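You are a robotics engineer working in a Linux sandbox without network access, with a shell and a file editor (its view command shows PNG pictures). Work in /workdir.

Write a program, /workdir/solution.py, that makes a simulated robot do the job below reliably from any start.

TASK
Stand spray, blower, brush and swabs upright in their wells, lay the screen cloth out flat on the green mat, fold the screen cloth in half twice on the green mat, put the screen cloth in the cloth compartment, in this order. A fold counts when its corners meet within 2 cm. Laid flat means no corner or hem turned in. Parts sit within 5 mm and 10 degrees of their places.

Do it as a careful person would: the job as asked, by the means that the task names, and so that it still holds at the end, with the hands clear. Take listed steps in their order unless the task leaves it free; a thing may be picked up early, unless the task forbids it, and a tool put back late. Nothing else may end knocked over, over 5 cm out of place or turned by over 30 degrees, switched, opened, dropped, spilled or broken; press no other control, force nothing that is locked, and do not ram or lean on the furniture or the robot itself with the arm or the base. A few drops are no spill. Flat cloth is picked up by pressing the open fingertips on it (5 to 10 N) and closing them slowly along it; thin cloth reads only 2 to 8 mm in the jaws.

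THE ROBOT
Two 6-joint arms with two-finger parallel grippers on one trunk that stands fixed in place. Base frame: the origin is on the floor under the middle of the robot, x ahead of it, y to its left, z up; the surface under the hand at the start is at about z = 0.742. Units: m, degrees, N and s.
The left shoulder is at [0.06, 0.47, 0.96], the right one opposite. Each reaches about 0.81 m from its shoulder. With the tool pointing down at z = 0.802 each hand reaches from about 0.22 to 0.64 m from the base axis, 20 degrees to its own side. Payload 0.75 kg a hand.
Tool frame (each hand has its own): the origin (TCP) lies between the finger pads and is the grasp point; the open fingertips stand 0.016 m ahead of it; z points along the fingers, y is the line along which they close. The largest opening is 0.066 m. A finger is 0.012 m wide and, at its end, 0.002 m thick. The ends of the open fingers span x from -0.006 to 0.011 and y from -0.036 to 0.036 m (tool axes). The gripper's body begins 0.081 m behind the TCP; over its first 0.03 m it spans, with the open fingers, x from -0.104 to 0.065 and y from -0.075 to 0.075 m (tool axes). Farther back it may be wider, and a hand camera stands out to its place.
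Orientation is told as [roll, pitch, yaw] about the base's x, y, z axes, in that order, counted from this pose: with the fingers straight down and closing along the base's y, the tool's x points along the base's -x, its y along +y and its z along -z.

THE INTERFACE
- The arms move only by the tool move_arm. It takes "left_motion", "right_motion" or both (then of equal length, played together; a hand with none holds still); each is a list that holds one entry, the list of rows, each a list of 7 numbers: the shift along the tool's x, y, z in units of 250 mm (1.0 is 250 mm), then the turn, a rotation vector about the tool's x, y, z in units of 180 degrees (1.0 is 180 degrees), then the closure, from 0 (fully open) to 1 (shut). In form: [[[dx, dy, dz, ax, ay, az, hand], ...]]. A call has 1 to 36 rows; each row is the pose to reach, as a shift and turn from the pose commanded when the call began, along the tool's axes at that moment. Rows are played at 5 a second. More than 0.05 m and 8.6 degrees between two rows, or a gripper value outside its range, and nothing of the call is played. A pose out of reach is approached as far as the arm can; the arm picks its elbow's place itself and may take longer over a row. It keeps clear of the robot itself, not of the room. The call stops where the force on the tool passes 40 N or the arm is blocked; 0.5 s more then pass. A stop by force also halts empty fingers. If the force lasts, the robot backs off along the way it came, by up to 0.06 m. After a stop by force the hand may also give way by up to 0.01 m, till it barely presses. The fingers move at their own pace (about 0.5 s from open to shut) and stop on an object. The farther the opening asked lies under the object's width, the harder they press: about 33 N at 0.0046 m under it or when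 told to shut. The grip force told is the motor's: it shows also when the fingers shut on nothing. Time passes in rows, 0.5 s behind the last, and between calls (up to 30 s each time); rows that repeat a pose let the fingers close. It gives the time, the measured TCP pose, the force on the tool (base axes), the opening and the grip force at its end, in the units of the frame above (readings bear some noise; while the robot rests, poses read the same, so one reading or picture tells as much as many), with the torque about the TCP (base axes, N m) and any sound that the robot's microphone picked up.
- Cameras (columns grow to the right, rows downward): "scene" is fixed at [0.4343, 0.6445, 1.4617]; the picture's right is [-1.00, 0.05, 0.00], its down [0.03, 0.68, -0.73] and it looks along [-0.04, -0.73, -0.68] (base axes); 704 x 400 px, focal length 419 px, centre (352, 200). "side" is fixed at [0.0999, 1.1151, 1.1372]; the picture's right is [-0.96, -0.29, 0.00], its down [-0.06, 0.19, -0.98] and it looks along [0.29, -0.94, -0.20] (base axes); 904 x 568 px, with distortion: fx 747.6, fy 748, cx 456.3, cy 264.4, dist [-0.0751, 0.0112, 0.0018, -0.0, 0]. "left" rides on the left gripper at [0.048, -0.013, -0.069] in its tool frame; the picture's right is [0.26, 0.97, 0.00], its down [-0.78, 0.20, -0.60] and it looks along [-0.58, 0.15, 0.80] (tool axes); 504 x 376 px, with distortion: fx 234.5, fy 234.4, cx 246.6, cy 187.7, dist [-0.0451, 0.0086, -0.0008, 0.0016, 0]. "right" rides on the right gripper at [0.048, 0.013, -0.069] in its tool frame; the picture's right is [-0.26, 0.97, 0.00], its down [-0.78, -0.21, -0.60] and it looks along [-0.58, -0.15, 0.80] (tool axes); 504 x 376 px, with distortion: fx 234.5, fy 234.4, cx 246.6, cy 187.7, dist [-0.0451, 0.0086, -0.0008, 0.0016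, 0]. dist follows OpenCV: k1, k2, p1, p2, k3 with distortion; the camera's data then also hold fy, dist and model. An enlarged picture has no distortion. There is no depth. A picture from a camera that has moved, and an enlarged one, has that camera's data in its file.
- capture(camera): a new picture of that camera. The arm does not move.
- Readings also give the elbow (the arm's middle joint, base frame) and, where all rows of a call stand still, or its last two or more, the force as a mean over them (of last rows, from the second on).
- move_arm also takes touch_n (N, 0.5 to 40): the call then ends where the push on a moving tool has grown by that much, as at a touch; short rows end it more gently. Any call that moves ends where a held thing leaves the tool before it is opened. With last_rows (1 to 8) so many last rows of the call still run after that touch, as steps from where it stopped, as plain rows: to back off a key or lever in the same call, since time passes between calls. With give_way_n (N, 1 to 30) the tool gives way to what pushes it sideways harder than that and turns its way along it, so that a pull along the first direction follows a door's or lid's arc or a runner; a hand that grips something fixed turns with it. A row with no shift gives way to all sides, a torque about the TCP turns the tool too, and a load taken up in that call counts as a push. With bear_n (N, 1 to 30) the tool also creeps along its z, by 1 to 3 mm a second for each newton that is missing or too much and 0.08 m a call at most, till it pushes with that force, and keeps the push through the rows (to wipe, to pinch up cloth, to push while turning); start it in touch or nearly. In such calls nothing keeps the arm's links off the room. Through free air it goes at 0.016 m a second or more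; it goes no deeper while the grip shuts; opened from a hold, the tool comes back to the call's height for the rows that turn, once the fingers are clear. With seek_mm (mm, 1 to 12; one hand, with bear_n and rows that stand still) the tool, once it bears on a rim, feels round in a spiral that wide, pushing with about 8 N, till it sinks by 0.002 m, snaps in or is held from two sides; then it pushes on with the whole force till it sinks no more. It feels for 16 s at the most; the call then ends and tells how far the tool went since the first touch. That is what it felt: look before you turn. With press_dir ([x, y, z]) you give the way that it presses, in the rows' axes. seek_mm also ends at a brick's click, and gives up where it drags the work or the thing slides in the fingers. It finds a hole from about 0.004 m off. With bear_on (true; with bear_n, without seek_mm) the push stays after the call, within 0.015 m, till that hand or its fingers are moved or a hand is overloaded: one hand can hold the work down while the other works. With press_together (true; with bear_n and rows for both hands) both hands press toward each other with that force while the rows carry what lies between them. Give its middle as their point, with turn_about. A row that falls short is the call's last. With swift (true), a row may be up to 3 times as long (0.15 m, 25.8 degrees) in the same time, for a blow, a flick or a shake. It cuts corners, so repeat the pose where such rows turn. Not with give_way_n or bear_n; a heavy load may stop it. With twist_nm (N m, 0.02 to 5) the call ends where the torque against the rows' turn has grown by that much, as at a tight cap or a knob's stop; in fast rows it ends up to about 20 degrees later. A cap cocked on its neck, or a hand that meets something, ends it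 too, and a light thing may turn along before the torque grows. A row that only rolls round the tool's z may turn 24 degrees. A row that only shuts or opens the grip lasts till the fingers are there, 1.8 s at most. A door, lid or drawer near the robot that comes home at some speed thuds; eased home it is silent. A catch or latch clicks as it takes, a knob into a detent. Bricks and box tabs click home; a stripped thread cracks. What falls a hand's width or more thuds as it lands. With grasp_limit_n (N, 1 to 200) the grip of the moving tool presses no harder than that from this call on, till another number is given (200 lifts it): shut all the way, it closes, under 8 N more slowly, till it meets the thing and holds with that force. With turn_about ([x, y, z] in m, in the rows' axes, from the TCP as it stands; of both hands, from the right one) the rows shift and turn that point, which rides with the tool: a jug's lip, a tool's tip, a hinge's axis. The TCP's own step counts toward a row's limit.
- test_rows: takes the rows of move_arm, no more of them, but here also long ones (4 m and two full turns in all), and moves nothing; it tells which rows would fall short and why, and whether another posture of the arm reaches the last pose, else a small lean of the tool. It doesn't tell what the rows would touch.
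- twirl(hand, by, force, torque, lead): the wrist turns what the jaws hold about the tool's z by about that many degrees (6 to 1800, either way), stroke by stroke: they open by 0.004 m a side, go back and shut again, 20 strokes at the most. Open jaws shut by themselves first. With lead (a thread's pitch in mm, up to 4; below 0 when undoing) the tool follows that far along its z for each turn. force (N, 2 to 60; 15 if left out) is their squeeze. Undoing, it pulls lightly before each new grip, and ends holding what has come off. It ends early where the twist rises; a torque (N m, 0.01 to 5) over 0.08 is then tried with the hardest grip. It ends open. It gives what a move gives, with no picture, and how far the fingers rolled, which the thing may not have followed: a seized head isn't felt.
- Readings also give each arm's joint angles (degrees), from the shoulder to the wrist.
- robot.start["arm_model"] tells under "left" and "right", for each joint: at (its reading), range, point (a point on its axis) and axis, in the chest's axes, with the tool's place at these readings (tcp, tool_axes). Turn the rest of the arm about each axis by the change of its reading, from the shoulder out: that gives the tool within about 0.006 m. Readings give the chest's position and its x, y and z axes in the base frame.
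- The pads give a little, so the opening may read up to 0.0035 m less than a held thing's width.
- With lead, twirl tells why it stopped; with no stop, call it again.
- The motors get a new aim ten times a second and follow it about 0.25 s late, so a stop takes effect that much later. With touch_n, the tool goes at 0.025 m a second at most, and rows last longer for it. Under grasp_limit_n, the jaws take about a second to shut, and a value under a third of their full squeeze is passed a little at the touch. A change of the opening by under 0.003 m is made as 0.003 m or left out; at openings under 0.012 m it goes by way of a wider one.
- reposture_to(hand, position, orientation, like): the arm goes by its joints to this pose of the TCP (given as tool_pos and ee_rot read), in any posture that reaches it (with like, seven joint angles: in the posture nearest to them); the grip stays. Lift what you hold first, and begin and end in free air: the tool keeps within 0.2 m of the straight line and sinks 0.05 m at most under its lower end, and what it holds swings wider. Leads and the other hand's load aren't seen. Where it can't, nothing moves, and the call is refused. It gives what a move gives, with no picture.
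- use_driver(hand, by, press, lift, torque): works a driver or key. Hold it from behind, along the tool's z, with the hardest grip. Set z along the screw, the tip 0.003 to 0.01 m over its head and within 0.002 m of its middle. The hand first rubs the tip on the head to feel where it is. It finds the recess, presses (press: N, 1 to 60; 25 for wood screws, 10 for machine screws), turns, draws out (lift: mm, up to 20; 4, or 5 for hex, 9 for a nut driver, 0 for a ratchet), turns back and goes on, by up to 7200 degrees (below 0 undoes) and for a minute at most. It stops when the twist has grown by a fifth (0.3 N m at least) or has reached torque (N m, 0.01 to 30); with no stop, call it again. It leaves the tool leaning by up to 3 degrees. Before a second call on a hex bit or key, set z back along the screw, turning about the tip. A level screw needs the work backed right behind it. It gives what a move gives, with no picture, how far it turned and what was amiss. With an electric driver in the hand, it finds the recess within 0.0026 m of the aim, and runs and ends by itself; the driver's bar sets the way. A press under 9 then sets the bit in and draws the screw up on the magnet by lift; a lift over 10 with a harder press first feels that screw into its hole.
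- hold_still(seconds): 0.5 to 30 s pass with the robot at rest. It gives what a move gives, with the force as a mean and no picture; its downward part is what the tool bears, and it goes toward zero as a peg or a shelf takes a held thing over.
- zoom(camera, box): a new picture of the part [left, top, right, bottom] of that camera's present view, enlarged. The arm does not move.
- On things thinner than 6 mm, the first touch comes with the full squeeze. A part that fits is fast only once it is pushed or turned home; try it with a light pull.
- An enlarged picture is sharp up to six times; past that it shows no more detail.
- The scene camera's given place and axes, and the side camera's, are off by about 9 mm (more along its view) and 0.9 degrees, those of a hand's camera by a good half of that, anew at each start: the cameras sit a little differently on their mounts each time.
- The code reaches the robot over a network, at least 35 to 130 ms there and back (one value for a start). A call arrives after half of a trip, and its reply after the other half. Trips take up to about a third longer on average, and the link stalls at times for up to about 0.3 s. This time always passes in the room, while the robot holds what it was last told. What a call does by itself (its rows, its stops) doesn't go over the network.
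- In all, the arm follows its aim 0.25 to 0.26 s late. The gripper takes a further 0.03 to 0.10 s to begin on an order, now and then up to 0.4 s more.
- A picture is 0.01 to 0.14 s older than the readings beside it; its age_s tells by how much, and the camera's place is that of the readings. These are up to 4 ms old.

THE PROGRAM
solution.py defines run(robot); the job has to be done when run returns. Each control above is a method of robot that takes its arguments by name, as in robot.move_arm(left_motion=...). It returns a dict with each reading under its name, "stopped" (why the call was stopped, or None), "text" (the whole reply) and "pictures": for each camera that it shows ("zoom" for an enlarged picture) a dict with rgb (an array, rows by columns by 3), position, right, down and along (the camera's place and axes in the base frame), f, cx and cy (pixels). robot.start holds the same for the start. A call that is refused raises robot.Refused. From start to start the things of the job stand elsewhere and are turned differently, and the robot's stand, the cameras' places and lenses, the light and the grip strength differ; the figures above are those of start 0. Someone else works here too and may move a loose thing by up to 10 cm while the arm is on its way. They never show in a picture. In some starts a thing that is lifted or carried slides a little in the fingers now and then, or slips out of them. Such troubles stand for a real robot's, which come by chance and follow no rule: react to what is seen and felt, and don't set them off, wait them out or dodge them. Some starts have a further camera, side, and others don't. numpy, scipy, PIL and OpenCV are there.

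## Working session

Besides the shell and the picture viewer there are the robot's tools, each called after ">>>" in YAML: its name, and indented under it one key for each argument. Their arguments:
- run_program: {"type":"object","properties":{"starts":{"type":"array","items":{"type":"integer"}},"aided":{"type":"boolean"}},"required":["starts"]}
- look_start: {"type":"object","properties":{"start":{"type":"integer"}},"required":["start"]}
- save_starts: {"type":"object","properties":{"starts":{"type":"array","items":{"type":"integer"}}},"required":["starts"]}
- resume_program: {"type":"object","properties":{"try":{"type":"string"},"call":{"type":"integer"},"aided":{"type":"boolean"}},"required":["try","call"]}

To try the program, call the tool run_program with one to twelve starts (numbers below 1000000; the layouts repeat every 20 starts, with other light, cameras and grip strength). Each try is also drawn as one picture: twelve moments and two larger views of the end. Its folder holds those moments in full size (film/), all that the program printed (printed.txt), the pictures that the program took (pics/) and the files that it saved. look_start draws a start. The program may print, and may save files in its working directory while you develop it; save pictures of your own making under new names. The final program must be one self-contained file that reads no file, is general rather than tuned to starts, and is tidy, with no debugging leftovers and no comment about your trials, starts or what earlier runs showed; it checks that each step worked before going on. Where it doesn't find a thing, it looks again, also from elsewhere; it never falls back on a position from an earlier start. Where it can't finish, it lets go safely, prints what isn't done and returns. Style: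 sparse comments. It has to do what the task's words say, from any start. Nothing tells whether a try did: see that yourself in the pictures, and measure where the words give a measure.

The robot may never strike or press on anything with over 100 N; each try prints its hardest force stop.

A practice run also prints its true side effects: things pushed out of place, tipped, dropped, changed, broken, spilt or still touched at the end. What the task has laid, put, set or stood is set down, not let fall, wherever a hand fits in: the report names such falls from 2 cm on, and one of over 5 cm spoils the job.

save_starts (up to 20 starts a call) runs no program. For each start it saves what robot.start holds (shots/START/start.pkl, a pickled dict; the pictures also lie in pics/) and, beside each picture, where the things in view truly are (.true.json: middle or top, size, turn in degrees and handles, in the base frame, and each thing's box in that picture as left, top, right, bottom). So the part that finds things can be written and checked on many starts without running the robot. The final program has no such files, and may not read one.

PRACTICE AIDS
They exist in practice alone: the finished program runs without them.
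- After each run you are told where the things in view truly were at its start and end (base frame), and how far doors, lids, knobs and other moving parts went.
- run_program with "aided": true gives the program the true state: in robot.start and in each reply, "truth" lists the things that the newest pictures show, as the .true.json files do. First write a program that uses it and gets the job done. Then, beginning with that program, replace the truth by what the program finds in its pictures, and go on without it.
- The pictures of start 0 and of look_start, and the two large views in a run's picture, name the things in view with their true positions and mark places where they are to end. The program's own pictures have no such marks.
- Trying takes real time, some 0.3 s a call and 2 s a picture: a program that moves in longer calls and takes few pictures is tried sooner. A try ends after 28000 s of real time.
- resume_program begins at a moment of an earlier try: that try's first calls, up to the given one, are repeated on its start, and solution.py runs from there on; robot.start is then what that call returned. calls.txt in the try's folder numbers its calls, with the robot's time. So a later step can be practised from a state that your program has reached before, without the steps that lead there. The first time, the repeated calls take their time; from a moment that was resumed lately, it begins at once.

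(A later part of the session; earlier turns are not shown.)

View /workdir/tmp/m1.png

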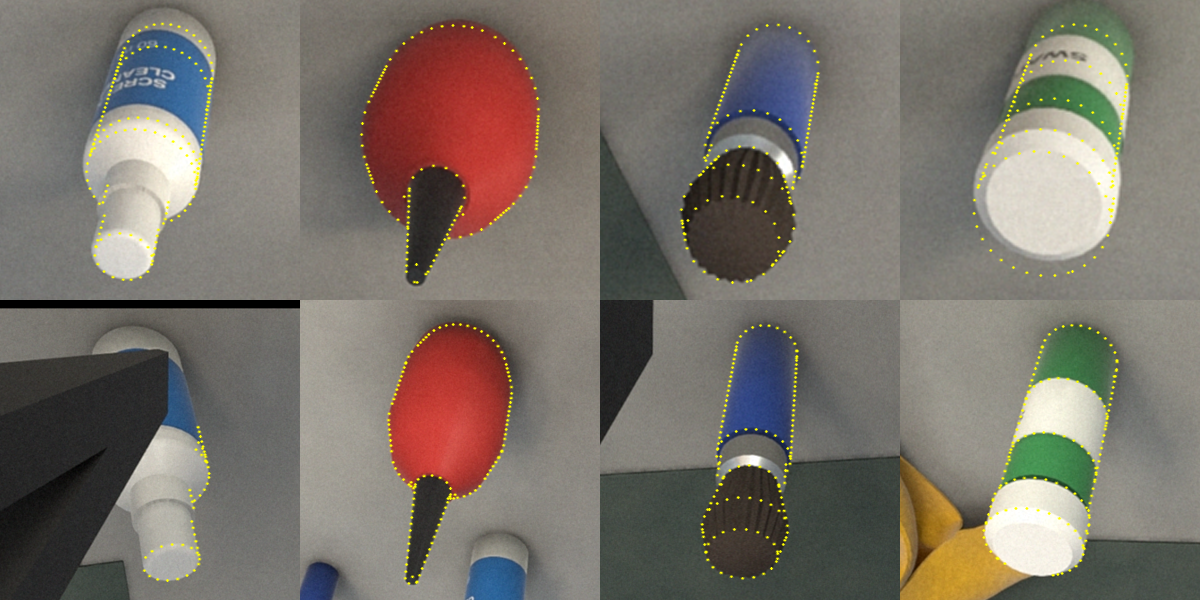

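```bash
cd /workdir; wc -l src/*.py dev/*.py; cat src/a_geometry.py src/b_arms.py
```

```text
   179 src/a_geometry.py
   366 src/b_arms.py
   188 src/c_calibration.py
   143 src/d_items.py
   107 src/e_sheet.py
   195 src/f_flatten.py
    40 dev/base0.py
     8 dev/build.py
    12 dev/cam0.py
    79 dev/devtools.py
    62 dev/fit0.py
    46 dev/fit1.py
    40 dev/fit2.py
    20 dev/fit3.py
    19 dev/fit4.py
  1188 dev/lib.py
    13 dev/mont.py
    18 dev/off.py
    11 dev/sheet.py
    14 dev/t1.py
     7 dev/t2.py
     6 dev/t3.py
    22 dev/t4.py
    12 dev/t5.py
    20 dev/t6.py
    20 dev/t7.py
    12 dev/t8.py
    13 dev/t9.py
    22 dev/x1.py
    33 dev/x10.py
    17 dev/x11.py
    14 dev/x12.py
    19 dev/x13.py
    20 dev/x14.py
    26 dev/x15.py
    26 dev/x2.py
    22 dev/x3.py
    12 dev/x4.py
    24 dev/x5.py
     9 dev/x6.py
    33 dev/x7.py
    11 dev/x8.py
    24 dev/x9.py
    46 dev/xlib.py
  3218 total
"""Packs a cleaning kit: four upright items into their wells, then the cloth, flattened and folded twice."""
import itertools

import cv2
import numpy as np
from scipy.ndimage import gaussian_filter, map_coordinates
from scipy.optimize import least_squares
from scipy.spatial.transform import Rotation

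HANDS = ("left", "right")
TABLE_Z = 0.740
MAT_Z = 0.742
UP = np.array([0.0, 0.0, 1.0])
POINTING_DOWN = np.diag([-1.0, 1.0, -1.0])
JAW = 0.066
TIP = 0.016


class GiveUp(Exception):
    """A step could not be done."""


# ---------------------------------------------------------------- geometry

def norm(v):
    return np.linalg.norm(v, axis=-1)


def unit(v):
    v = np.asarray(v, float)
    return v / np.maximum(norm(v), 1e-12)[..., None]


def rotation(vector):
    return cv2.Rodrigues(np.asarray(vector, float))[0]


def turn_between(a, b):
    """Rotation vector, in base axes, that takes orientation a to b."""
    return Rotation.from_matrix(b @ a.T).as_rotvec()


def yawed(degrees):
    return rotation(UP * np.radians(degrees))


def facing(heading, lean=0.0, spin=0.0):
    """Fingers down, rolled by spin, then leaning towards the heading."""
    return yawed(heading) @ rotation([0, -np.radians(lean), 0]) @ yawed(spin) @ POINTING_DOWN


def tilt_of(pose):
    """Rotation vector that takes fingers pointing down to those of the pose."""
    axis = np.cross(-UP, pose[1][:, 2])
    return unit(axis) * np.arctan2(norm(axis), -pose[1][2, 2])


def lean_of(pose):
    return np.degrees(norm(tilt_of(pose)))


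def bearing(v):
    return np.degrees(np.arctan2(v[1], v[0]))


def towards(degrees):
    return np.array([np.cos(np.radians(degrees)), np.sin(np.radians(degrees))])


def wrap(degrees, period=360.0):
    return (degrees + period / 2) % period - period / 2


def at(xy, z):
    return np.array([xy[0], xy[1], z], float)


def left_of(v):
    return np.stack([-v[..., 1], v[..., 0]], -1)


def blobs(mask, least=1):
    """Connected parts of a mask, largest first."""
    count, labels, stats, _ = cv2.connectedComponentsWithStats(mask.astype(np.uint8))
    order = 1 + np.argsort(-stats[1:, cv2.CC_STAT_AREA])
    return [labels == k for k in order if stats[k, cv2.CC_STAT_AREA] >= least]


def morph(mask, operation, size):
    kernel = cv2.getStructuringElement(cv2.MORPH_ELLIPSE, (size, size))
    return cv2.morphologyEx(mask.astype(np.uint8), operation, kernel) > 0


def sample(image, pixels, outside=np.nan):
    where = np.moveaxis(np.asarray(pixels)[..., ::-1], -1, 0)
    return map_coordinates(image, where, order=1, cval=outside)


class View:
    """A picture and the pose of the camera that took it."""

    def __init__(self, picture):
        self.rgb = picture["rgb"]
        self.size = np.array(self.rgb.shape[1::-1])
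        self.focal = np.array([picture["f"], picture.get("fy", picture["f"])])
        self.centre = np.array([picture["cx"], picture["cy"]]) - 0.5
        self.dist = np.asarray(picture.get("dist", np.zeros(5)), float)
        u, _, v = np.linalg.svd(np.array([picture["right"], picture["down"], picture["along"]]).T)
        self.told = (np.array(picture["position"], float), u @ v)
        self.position, self.axes = self.told

    def project(self, points, pose=None):
        position, axes = pose or (self.position, self.axes)
        c = (np.asarray(points) - position) @ axes
        depth = np.maximum(c[..., 2], 1e-4)
        x, y = c[..., 0] / depth, c[..., 1] / depth
        k1, k2, p1, p2, k3 = self.dist
        r = np.minimum(x * x + y * y, 3.0)
        s = 1 + r * (k1 + r * (k2 + r * k3))
        near = r < 3.0
        xd = x * s + near * (2 * p1 * x * y + p2 * (r + 2 * x * x))
        yd = y * s + near * (p1 * (r + 2 * y * y) + 2 * p2 * x * y)
        return np.stack([xd, yd], -1) * self.focal + self.centre

    def rays(self, pixels):
        pixels = np.asarray(pixels, float)
        flat = ((pixels - self.centre) / self.focal).reshape(-1, 1, 2)
        flat = cv2.undistortPoints(flat, np.eye(3), self.dist).reshape(pixels.shape)
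        return unit(np.concatenate([flat, np.ones(flat.shape[:-1] + (1,))], -1) @ self.axes.T)

    def on_plane(self, pixels, z):
        rays = self.rays(pixels)
        return self.position + rays * ((z - self.position[2]) / np.minimum(rays[..., 2:], -1e-3))

    def inside(self, pixels, margin=0):
        return np.all((pixels >= margin) & (pixels <= self.size - 1 - margin), -1)

    def shows(self, points):
        """Whether points are in the picture and not behind an arm or the camera's own fingers."""
        rays = unit(points - self.position)
        free = self.inside(self.project(points), 2)
        for centre, radius in self.balls:
            free &= rays @ (centre - self.position) < np.sqrt(max(norm(centre - self.position) ** 2 - radius ** 2, 0))
        if self.tool is not None:
            eye, rays = (self.position - self.tool[0]) @ self.tool[1], rays @ self.tool[1]
            for back in np.linspace(0, 0.075, 22):
                p = eye + rays * ((TIP + 0.003 - back - eye[2]) / np.maximum(rays[..., 2:], 0.01))
                beyond = abs(p[..., 1]) - self.gap / 2
                free &= (abs(p[..., 0] - 0.002) > 0.011 + 0.2 * back) | (beyond < -0.004) | (beyond > 0.008 + 0.6 * back)
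        return free

    def logs(self, blur):
        return cv2.split(np.log(cv2.GaussianBlur(self.rgb.astype(np.float32), (0, 0), blur) + 3))

    def colours(self, blur=0.8):
        """Log brightness and the log ratios red/green and blue/green."""
        red, green, blue = self.logs(blur)
        return (red + green + blue) / 3, red - green, blue - green


class Raster:
    """A grid on a level plane, onto which views are warped. Rows run along x, columns along y."""

    def __init__(self, low, high, step):
        self.low, self.step = np.asarray(low, float), step
        self.shape = tuple(np.ceil((np.asarray(high) - self.low) / step).astype(int))
        self.xy = self.low + np.moveaxis(np.indices(self.shape), 0, -1) * step

    def warp(self, view, image, z, outside=0):
        pixels = view.project(np.dstack([self.xy, np.full(self.shape, z)]))
        pixels = np.clip(pixels, -1e4, 1e4).astype(np.float32)
        return cv2.remap(image.astype(np.float32), pixels, None, cv2.INTER_LINEAR, borderValue=[outside] * 3)

    def cells(self, xy):
        """Points as (column, row), the order that OpenCV uses."""
        return ((np.asarray(xy)[..., :2] - self.low) / self.step)[..., ::-1]

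    def points(self, cells):
        return self.low + np.asarray(cells, float)[..., ::-1] * self.step
# ---------------------------------------------------------------- arms

JOINTS = [0, 1, 3, 4, 5, 6]
# How far each joint trails its aim, by friction and by droop: a fixed part and a part per N m.
FRICTION = np.radians([[0.17, 0.50, 0.48, 0.17, 0.24, 0.20], [0, 0.10, 0, 0, 0, 0]])
DROOP = np.radians([[0, 0.25, 0, 0, 0, 0], [0, 0.17, 0.11, 0.7, 0.38, 0]])
# Error terms of an arm: joint zeros, sag per N m, stand shift, camera shift, camera turn.
ERROR_MEAN = np.r_[np.zeros(6), np.radians([0, 0.04, 0.13, 0, -0.3, 0]), np.zeros(9)]
ERROR_SPREAD = np.r_[np.radians([1, 1, 1, 3, 1.5, 3]), np.radians([0.01, 0.03, 0.05, 0.3, 0.2, 0.1]),
                     [0.003] * 3, [0.005] * 3, np.radians([0.5] * 3)]


class Arm:
    """Kinematics of one arm, with the errors between its readings and its true pose."""

    def __init__(self, side, start):
        model = start["arm_model"][side]
        chest, chest_axes = np.array(start["chest position"]), np.array(start["chest axes"]).T
        self.side = side
        self.zero = np.radians(model["at"])[JOINTS]
        self.limits = np.radians(model["range"])[JOINTS]
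        self.pivots = chest + np.array(model["point"])[JOINTS] @ chest_axes.T
        self.hinges = unit(np.array(model["axis"])[JOINTS] @ chest_axes.T)
        u, _, v = np.linalg.svd(chest_axes @ np.array(model["tool_axes"]).T)
        self.home = (chest + chest_axes @ model["tcp"], u @ v)
        self.shoulder = self.pivots[1]
        self.hand_length = norm(self.home[0] - self.pivots[4])
        self.links = norm(np.diff(self.pivots[[1, 2, 4]], axis=0))
        self.span = self.links.sum()
        upper, lower = unit(np.diff(self.pivots[[1, 2, 4]], axis=0))
        self.straight_elbow = self.zero[2] - np.arccos(upper @ lower)
        position, axes = View(start["pictures"][side]).told
        tcp = np.array(start[side + "_tool_pos"])
        self.mount = (self.home[1].T @ (position - tcp), self.home[1].T @ axes)
        self.errors = ERROR_MEAN.copy()
        self.joints = self.zero.copy()
        self.read(start)
        self.wanted = self.joints.copy()
        self.aim = self.forward(self.joints)[:2]
        self.aim_known = False
        self.goal = self.pose
        self.closure = float(np.clip(1 - self.gap / JAW, 0, 1))

    def forward(self, joints):
        turn, shift, pivots, hinges = np.eye(3), np.zeros(3), [], []
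        for pivot, hinge, angle in zip(self.pivots, self.hinges, joints - self.zero):
            pivots.append(turn @ pivot + shift)
            hinges.append(turn @ hinge)
            step = rotation(hinge * angle)
            shift = shift + turn @ (pivot - step @ pivot)
            turn = turn @ step
        return turn @ self.home[0] + shift, turn @ self.home[1], np.array(pivots), np.array(hinges)

    def inverse(self, position, axes, joints):
        stretch = position - self.hand_length * axes[:, 2] - self.shoulder
        position = position - unit(stretch) * max(0.0, norm(stretch) - self.span + 0.001)
        for _ in range(25):
            p, r, pivots, hinges = self.forward(joints)
            miss = np.r_[position - p, turn_between(r, axes)]
            if norm(miss) < 2e-5:
                break
            jacobian = np.vstack([np.cross(hinges, p - pivots).T, hinges.T])
            step = np.linalg.solve(jacobian.T @ jacobian + 1e-5 * np.eye(6), jacobian.T @ miss)
            joints = joints + step * min(1.0, 0.3 / norm(step))
            joints[2] = max(joints[2], self.straight_elbow + 0.05)
        return joints

    def torques(self, joints):
        tcp, axes, pivots, hinges = self.forward(joints)
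        centres = np.array([pivots[0], *((pivots[1:5] + pivots[2:6]) / 2), tcp - axes @ [0.01, 0, 0.095]])
        weights = -9.81 * np.outer([0, 0.8, 0.35, 0.4, 0.12, 0.55], UP)
        return np.array([np.cross(centres[j:] - pivots[j], weights[j:]).sum(0) @ hinges[j] for j in range(6)])

    def servo_aim(self, joints, way):
        """The joint aim that brings the arm to these joints when it moves this way (-1 to 1 for each)."""
        load = self.torques(joints)
        return joints - DROOP[0] - DROOP[1] * load + way * (FRICTION[0] + FRICTION[1] * abs(load))

    def true_pose(self, joints, errors=None, torques=None):
        errors = self.errors if errors is None else errors
        torques = self.torques(joints) if torques is None else torques
        position, axes = self.forward(joints + errors[:6] + errors[6:12] * torques)[:2]
        return position + errors[12:15], axes

    def joints_for(self, pose, seed):
        """The joint readings at which the tool truly has this pose."""
        joints = self.inverse(pose[0] - self.errors[12:15], pose[1], seed + self.errors[:6]) - self.errors[:6]
        return joints - self.errors[6:12] * self.torques(joints)

    def camera(self, tool, errors=None):
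        errors = self.errors if errors is None else errors
        return (tool[0] + tool[1] @ (self.mount[0] + errors[15:18]),
                tool[1] @ rotation(errors[18:21]) @ self.mount[1])

    def joints_of(self, view):
        axes = view.told[1] @ self.mount[1].T
        return self.inverse(view.told[0] - axes @ self.mount[0], axes, self.joints)

    def read(self, reply):
        axes = Rotation.from_euler("xyz", reply[self.side + "_ee_rot"], degrees=True).as_matrix() @ POINTING_DOWN
        rough = np.radians(reply[self.side + "_joint angles"])[JOINTS]
        self.joints = self.inverse(np.array(reply[self.side + "_tool_pos"]), axes, rough)
        self.gap = reply[self.side + "_finger_gap"]

    @property
    def pose(self):
        return self.true_pose(self.joints)

    def outward(self, point):
        return bearing(np.asarray(point)[:2] - self.shoulder[:2])

    def can(self, pose):
        """Whether the pose is in reach, clear of the joints' ends and of a straight wrist."""
        position, axes = pose
        stretch = position - self.hand_length * axes[:, 2] - self.shoulder
        length, (upper, lower) = norm(stretch), self.links
        if not 0.19 < length < self.span - 0.014:
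            return False
        rise = np.arcsin(stretch[2] / length)
        raised = rise + np.arccos((upper ** 2 + length ** 2 - lower ** 2) / (2 * upper * length))
        slope = rise - np.arccos((lower ** 2 + length ** 2 - upper ** 2) / (2 * lower * length))
        out = unit(at(stretch, 0))
        forearm = out * np.cos(slope) + UP * np.sin(slope)
        hinge = unit(np.cross(forearm, axes[:, 2]))
        return (raised > np.radians(11) and hinge @ np.cross(UP, out) > -0.5 and hinge @ axes[:, 1] > -0.93
                and np.cos(np.radians(119)) < forearm @ axes[:, 2] < np.cos(np.radians(20)))

    def reach(self, point, yaw=None, least=0, most=70, ahead=0.0):
        """The pose at a point that leans outward no more than it has to, or None."""
        out = self.outward(point)
        for lean in np.arange(least, most + 0.1, 2):
            axes = facing(out, lean, 0 if yaw is None else yaw - out)
            if self.can((point - ahead * axes[:, 2], axes)):
                return point - ahead * axes[:, 2], axes
        return None

    def level(self, point, yaw):
        """The most upright pose that has both fingertips at the height of the point, or None."""
        for lean in sorted(range(-30, 41, 2), key=abs):
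            axes = facing(yaw, lean)
            if self.can((point - TIP * axes[:, 2], axes)):
                return point - TIP * axes[:, 2], axes
        return None

    def bulk(self):
        """Balls, as (centre, radius), that enclose the arm and the hand."""
        tcp, axes = self.pose
        joints = self.forward(self.joints + self.errors[:6])[2][[1, 2, 4]]
        chain = np.vstack([self.shoulder - 0.1 * UP, joints, tcp - 0.12 * axes[:, 2]])
        balls = [(p, 0.07) for a, b in zip(chain, chain[1:]) for p in np.linspace(a, b, 6)]
        return balls + [(tcp + axes @ [x, 0, z], radius) for x, z, radius in (
            (-0.05, -0.13, 0.1), (0.02, -0.11, 0.09), (0.06, -0.075, 0.045), (0, -0.055, 0.03 + self.gap / 2),
            (0, -0.025, 0.02 + self.gap / 2), (0, 0.003, 0.015 + self.gap / 2))]

    def above(self, pose, height):
        """A pose higher up with the same yaw."""
        return self.reach(pose[0] + height * UP, self.yaw(pose)) or (pose[0] + height * UP, pose[1])

    def yaw(self, pose):
        return bearing(-(rotation(-tilt_of(pose)) @ pose[1])[:, 0])

    def blend(self, a, b, part):
        """Orientation between two poses; the roll goes the way round that the wrist allows."""
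        def split(pose):
            out = self.outward(pose[0])
            return np.r_[tilt_of(pose), out + wrap(self.yaw(pose) - out)]
        mixed = split(a) * (1 - part) + split(b) * part
        return rotation(mixed[:3]) @ facing(mixed[3])

    def line(self, start, end, count):
        return [(start[0] + (end[0] - start[0]) * k / count, self.blend(start, end, k / count))
                for k in range(1, count + 1)]

    def rows_needed(self, start, end, speed):
        path = [start] + self.line(start, end, 4)
        turn = sum(norm(turn_between(a[1], b[1])) for a, b in zip(path, path[1:]))
        return max(1, int(np.ceil(max(norm(end[0] - start[0]) / (speed / 5), np.degrees(turn) / 6.5))))


class Rig:
    """The robot, moved and looked through in true coordinates."""

    def __init__(self, robot):
        self.robot = robot
        self.arms = {side: Arm(side, robot.start) for side in HANDS}
        self.scene = View(robot.start["pictures"]["scene"]).told
        self.reply = robot.start

    def take(self, reply):
        self.reply = reply
        for arm in self.arms.values():
            arm.read(reply)
        return reply

    def send(self, plans, **options):
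        """Plays lists of (joint aims, closure). Gives the reason of a stop, or None."""
        rows = {side: [(*self.arms[side].forward(q)[:2], closure) for q, closure in plan]
                for side, plan in plans.items()}
        last = {side: self.arms[side].aim for side in plans}
        steps = []
        for row in zip(*rows.values()):
            row = dict(zip(rows, row))
            turns = {side: turn_between(last[side][1], row[side][1]) for side in row}
            longest = max(max(norm(row[s][0] - last[s][0]) / 0.049, norm(turns[s]) / 0.147) for s in row)
            parts = 1 + int(longest / (3 if options.get("swift") else 1))
            for part in np.arange(1, parts + 1) / parts:
                steps.append({s: (last[s][0] + (row[s][0] - last[s][0]) * part,
                                  rotation(turns[s] * part) @ last[s][1], row[s][2]) for s in row})
            last = row
        for chunk in np.array_split(np.arange(len(steps)), -(-len(steps) // 36)):
            motions = {}
            for side in plans:
                origin, axes = self.arms[side].aim
                motions[side + "_motion"] = [[
                    [*map(float, axes.T @ (p - origin) / 0.25), *map(float, axes.T @ turn_between(axes, r) / np.pi),
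                     float(np.clip(closure, 0, 1))] for p, r, closure in (steps[k][side] for k in chunk)]]
            stopped = self.take(self.robot.move_arm(**motions, **options))["stopped"]
            for side in plans:
                arm = self.arms[side]
                arm.aim, arm.closure = steps[chunk[-1]][side][:2], steps[chunk[-1]][side][2]
                if stopped:
                    arm.aim, arm.goal, arm.wanted = arm.forward(arm.joints)[:2], arm.pose, arm.joints
                    arm.aim_known = False
            if stopped:
                return stopped
        return None

    def follow(self, paths, closures=None, relax=True, **options):
        """Follows equally long lists of true poses, leading each joint by its friction."""
        plans = {}
        for side, path in paths.items():
            arm = self.arms[side]
            joints, ways = [arm.wanted], [np.zeros(6)]
            for pose in path:
                joints.append(arm.joints_for(pose, joints[-1]))
                ways.append(np.clip(ways[-1] + (joints[-1] - joints[-2]) / np.radians(0.3), -1, 1))
            shut = np.broadcast_to((closures or {}).get(side, arm.closure), len(path))
            plans[side] = [(arm.servo_aim(q, way), c) for q, way, c in zip(joints[1:], ways[1:], shut)]
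            if relax:
                plans[side] += [plans[side][-1]] * 2 + [(arm.servo_aim(joints[-1], 0), shut[-1])]
            arm.goal, arm.wanted = path[-1], joints[-1]
        return self.send(plans, **options)

    def move(self, speed=0.17, closures=None, relax=True, **routes):
        """Goes in straight lines through a pose, or a list of poses, for each hand given."""
        routes = {side: route if isinstance(route, list) else [route] for side, route in routes.items()}
        paths = {side: [self.arms[side].goal] for side in routes}
        for side in routes:
            arm = self.arms[side]
            if not arm.aim_known and arm.goal[0][2] > TABLE_Z + 0.04:
                self.synchronise(side)
        for leg in zip(*routes.values()):
            count = max(self.arms[side].rows_needed(paths[side][-1], end, speed) for side, end in zip(routes, leg))
            for side, end in zip(routes, leg):
                paths[side] += self.arms[side].line(paths[side][-1], end, count)
        stopped = self.follow({side: path[1:] for side, path in paths.items()}, closures, relax)
        for side in routes:
            arm = self.arms[side]
            if abs(arm.wanted - arm.joints).max() > np.radians(2.5) or norm(arm.pose[0] - arm.goal[0]) > 0.009:
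                arm.aim_known = False
        return stopped

    def settle(self, *sides, within=0.0012):
        """Nudges the joints until the tools are at their goals."""
        extra = {side: np.zeros(6) for side in sides}
        for side in sides:
            if not self.arms[side].aim_known and self.arms[side].goal[0][2] > TABLE_Z + 0.04:
                self.synchronise(side)
        for _ in range(4):
            plans = {}
            for side in sides:
                arm = self.arms[side]
                miss = arm.wanted - arm.joints
                if norm(arm.pose[0] - arm.goal[0]) > within or norm(miss) > np.radians(1.0):
                    extra[side] = np.where(extra[side] * miss > 0, extra[side], 0) + 0.7 * miss.clip(-0.02, 0.02)
                    push = arm.servo_aim(arm.wanted + extra[side], 0.9 * np.tanh(miss / np.radians(0.04)))
                    plans[side] = [(push, arm.closure)] * 3 + [(arm.servo_aim(arm.wanted, 0), arm.closure)]
            if not plans or self.send(plans):
                return

    def synchronise(self, side):
        """Makes the controller's aim known again; only in free air."""
        arm = self.arms[side]
        position, axes = arm.forward(arm.servo_aim(arm.wanted, 0))[:2]
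        angles = Rotation.from_matrix(axes @ POINTING_DOWN).as_euler("xyz", degrees=True)
        like = np.zeros(7)
        like[JOINTS] = np.degrees(arm.wanted)
        try:
            self.take(self.robot.reposture_to(hand=side, position=position.tolist(), orientation=angles.tolist(),
                                              like=like.tolist()))
            arm.aim, arm.aim_known = (position, axes), True
        except self.robot.Refused:
            pass

    def jaws(self, openings, rows=2, **options):
        """Sets the opening, in metres, of each hand given."""
        plans = {}
        for side, opening in openings.items():
            arm = self.arms[side]
            still = arm.inverse(*arm.aim, arm.wanted)
            plans[side] = [(still, closure) for closure in np.linspace(arm.closure, 1 - opening / JAW, rows + 1)[1:]]
        return self.send(plans, **options)

    def press(self, side, force, opening=None, rows=3, way=-UP, **options):
        """Bears with a force, straight down unless told otherwise, and may close the fingers meanwhile."""
        arm = self.arms[side]
        opening = JAW * (1 - arm.closure) if opening is None else opening
        aim = arm.aim
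        stopped = self.jaws({side: opening}, rows, bear_n=force, press_dir=(way @ aim[1]).tolist(), **options)
        if not stopped:
            arm.aim = (aim[0] + way * (way @ (arm.forward(arm.joints)[0] - aim[0])), aim[1])
        arm.goal, arm.wanted, arm.aim_known = arm.pose, arm.joints, False
        return stopped

    def look(self, camera, box=None):
        if box is None:
            view = View(self.robot.capture(camera=camera)["pictures"][camera])
        else:
            view = View(self.robot.zoom(camera=camera, box=[int(v) for v in box])["pictures"]["zoom"])
        view.camera, view.tool = camera, None
        view.balls = [ball for side in HANDS if side != camera for ball in self.arms[side].bulk()]
        if camera == "scene":
            view.position, view.axes = self.scene
        else:
            arm = self.arms[camera]
            view.joints, view.gap = arm.joints_of(view), arm.gap
            view.tool = arm.true_pose(view.joints)
            view.position, view.axes = arm.camera(view.tool)
        return view

    def look_at(self, camera, points, margin=1.15):
        """An enlarged picture that takes in these points."""
        frame = View(self.robot.start["pictures"][camera])
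        pose = self.scene if camera == "scene" else self.arms[camera].camera(self.arms[camera].pose)
        pixels = np.clip(frame.project(points, pose), 0, frame.size)
        low, high = pixels.min(0), pixels.max(0)
        half = frame.size / 2 * np.clip(((high - low) * margin / frame.size).max(), 1 / 6, 1)
        middle = np.clip((low + high) / 2, half, frame.size - half)
        if half[0] > 0.45 * frame.size[0]:
            return self.look(camera)
        return self.look(camera, np.round(np.r_[middle - half, middle + half]))

    def lift(self, *sides, height=0.87):
        """Raises those hands straight up that are lower than this."""
        low = {side: self.arms[side].goal for side in sides if self.arms[side].goal[0][2] < height - 0.01}
        if low:
            self.move(relax=False, **{side: [(pose[0] + 0.03 * UP, pose[1]), self.arms[side].above(pose, max(height - pose[0][2], 0.03))]
                                      for side, pose in low.items()})

    def vantage(self, side, target, distance):
        """A pose from which the hand's camera sees the target between the open fingers."""
        arm = self.arms[side]
        for lean in range(0, 62, 3):
            axes = facing(arm.outward(target), lean)
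            pose = (target - axes @ (arm.mount[0] + distance * unit([-0.42, 0, 1])), axes)
            if arm.can(pose):
                return pose
        return self.parked(side)

    def parked(self, side):
        arm = self.arms[side]
        out = 12.0 if side == "left" else -20.0
        return at(arm.shoulder[:2] + 0.27 * towards(out), 1.03), facing(out)

    def park(self, *sides):
        self.move(speed=0.22, **{side: self.parked(side) for side in sides or HANDS})
```

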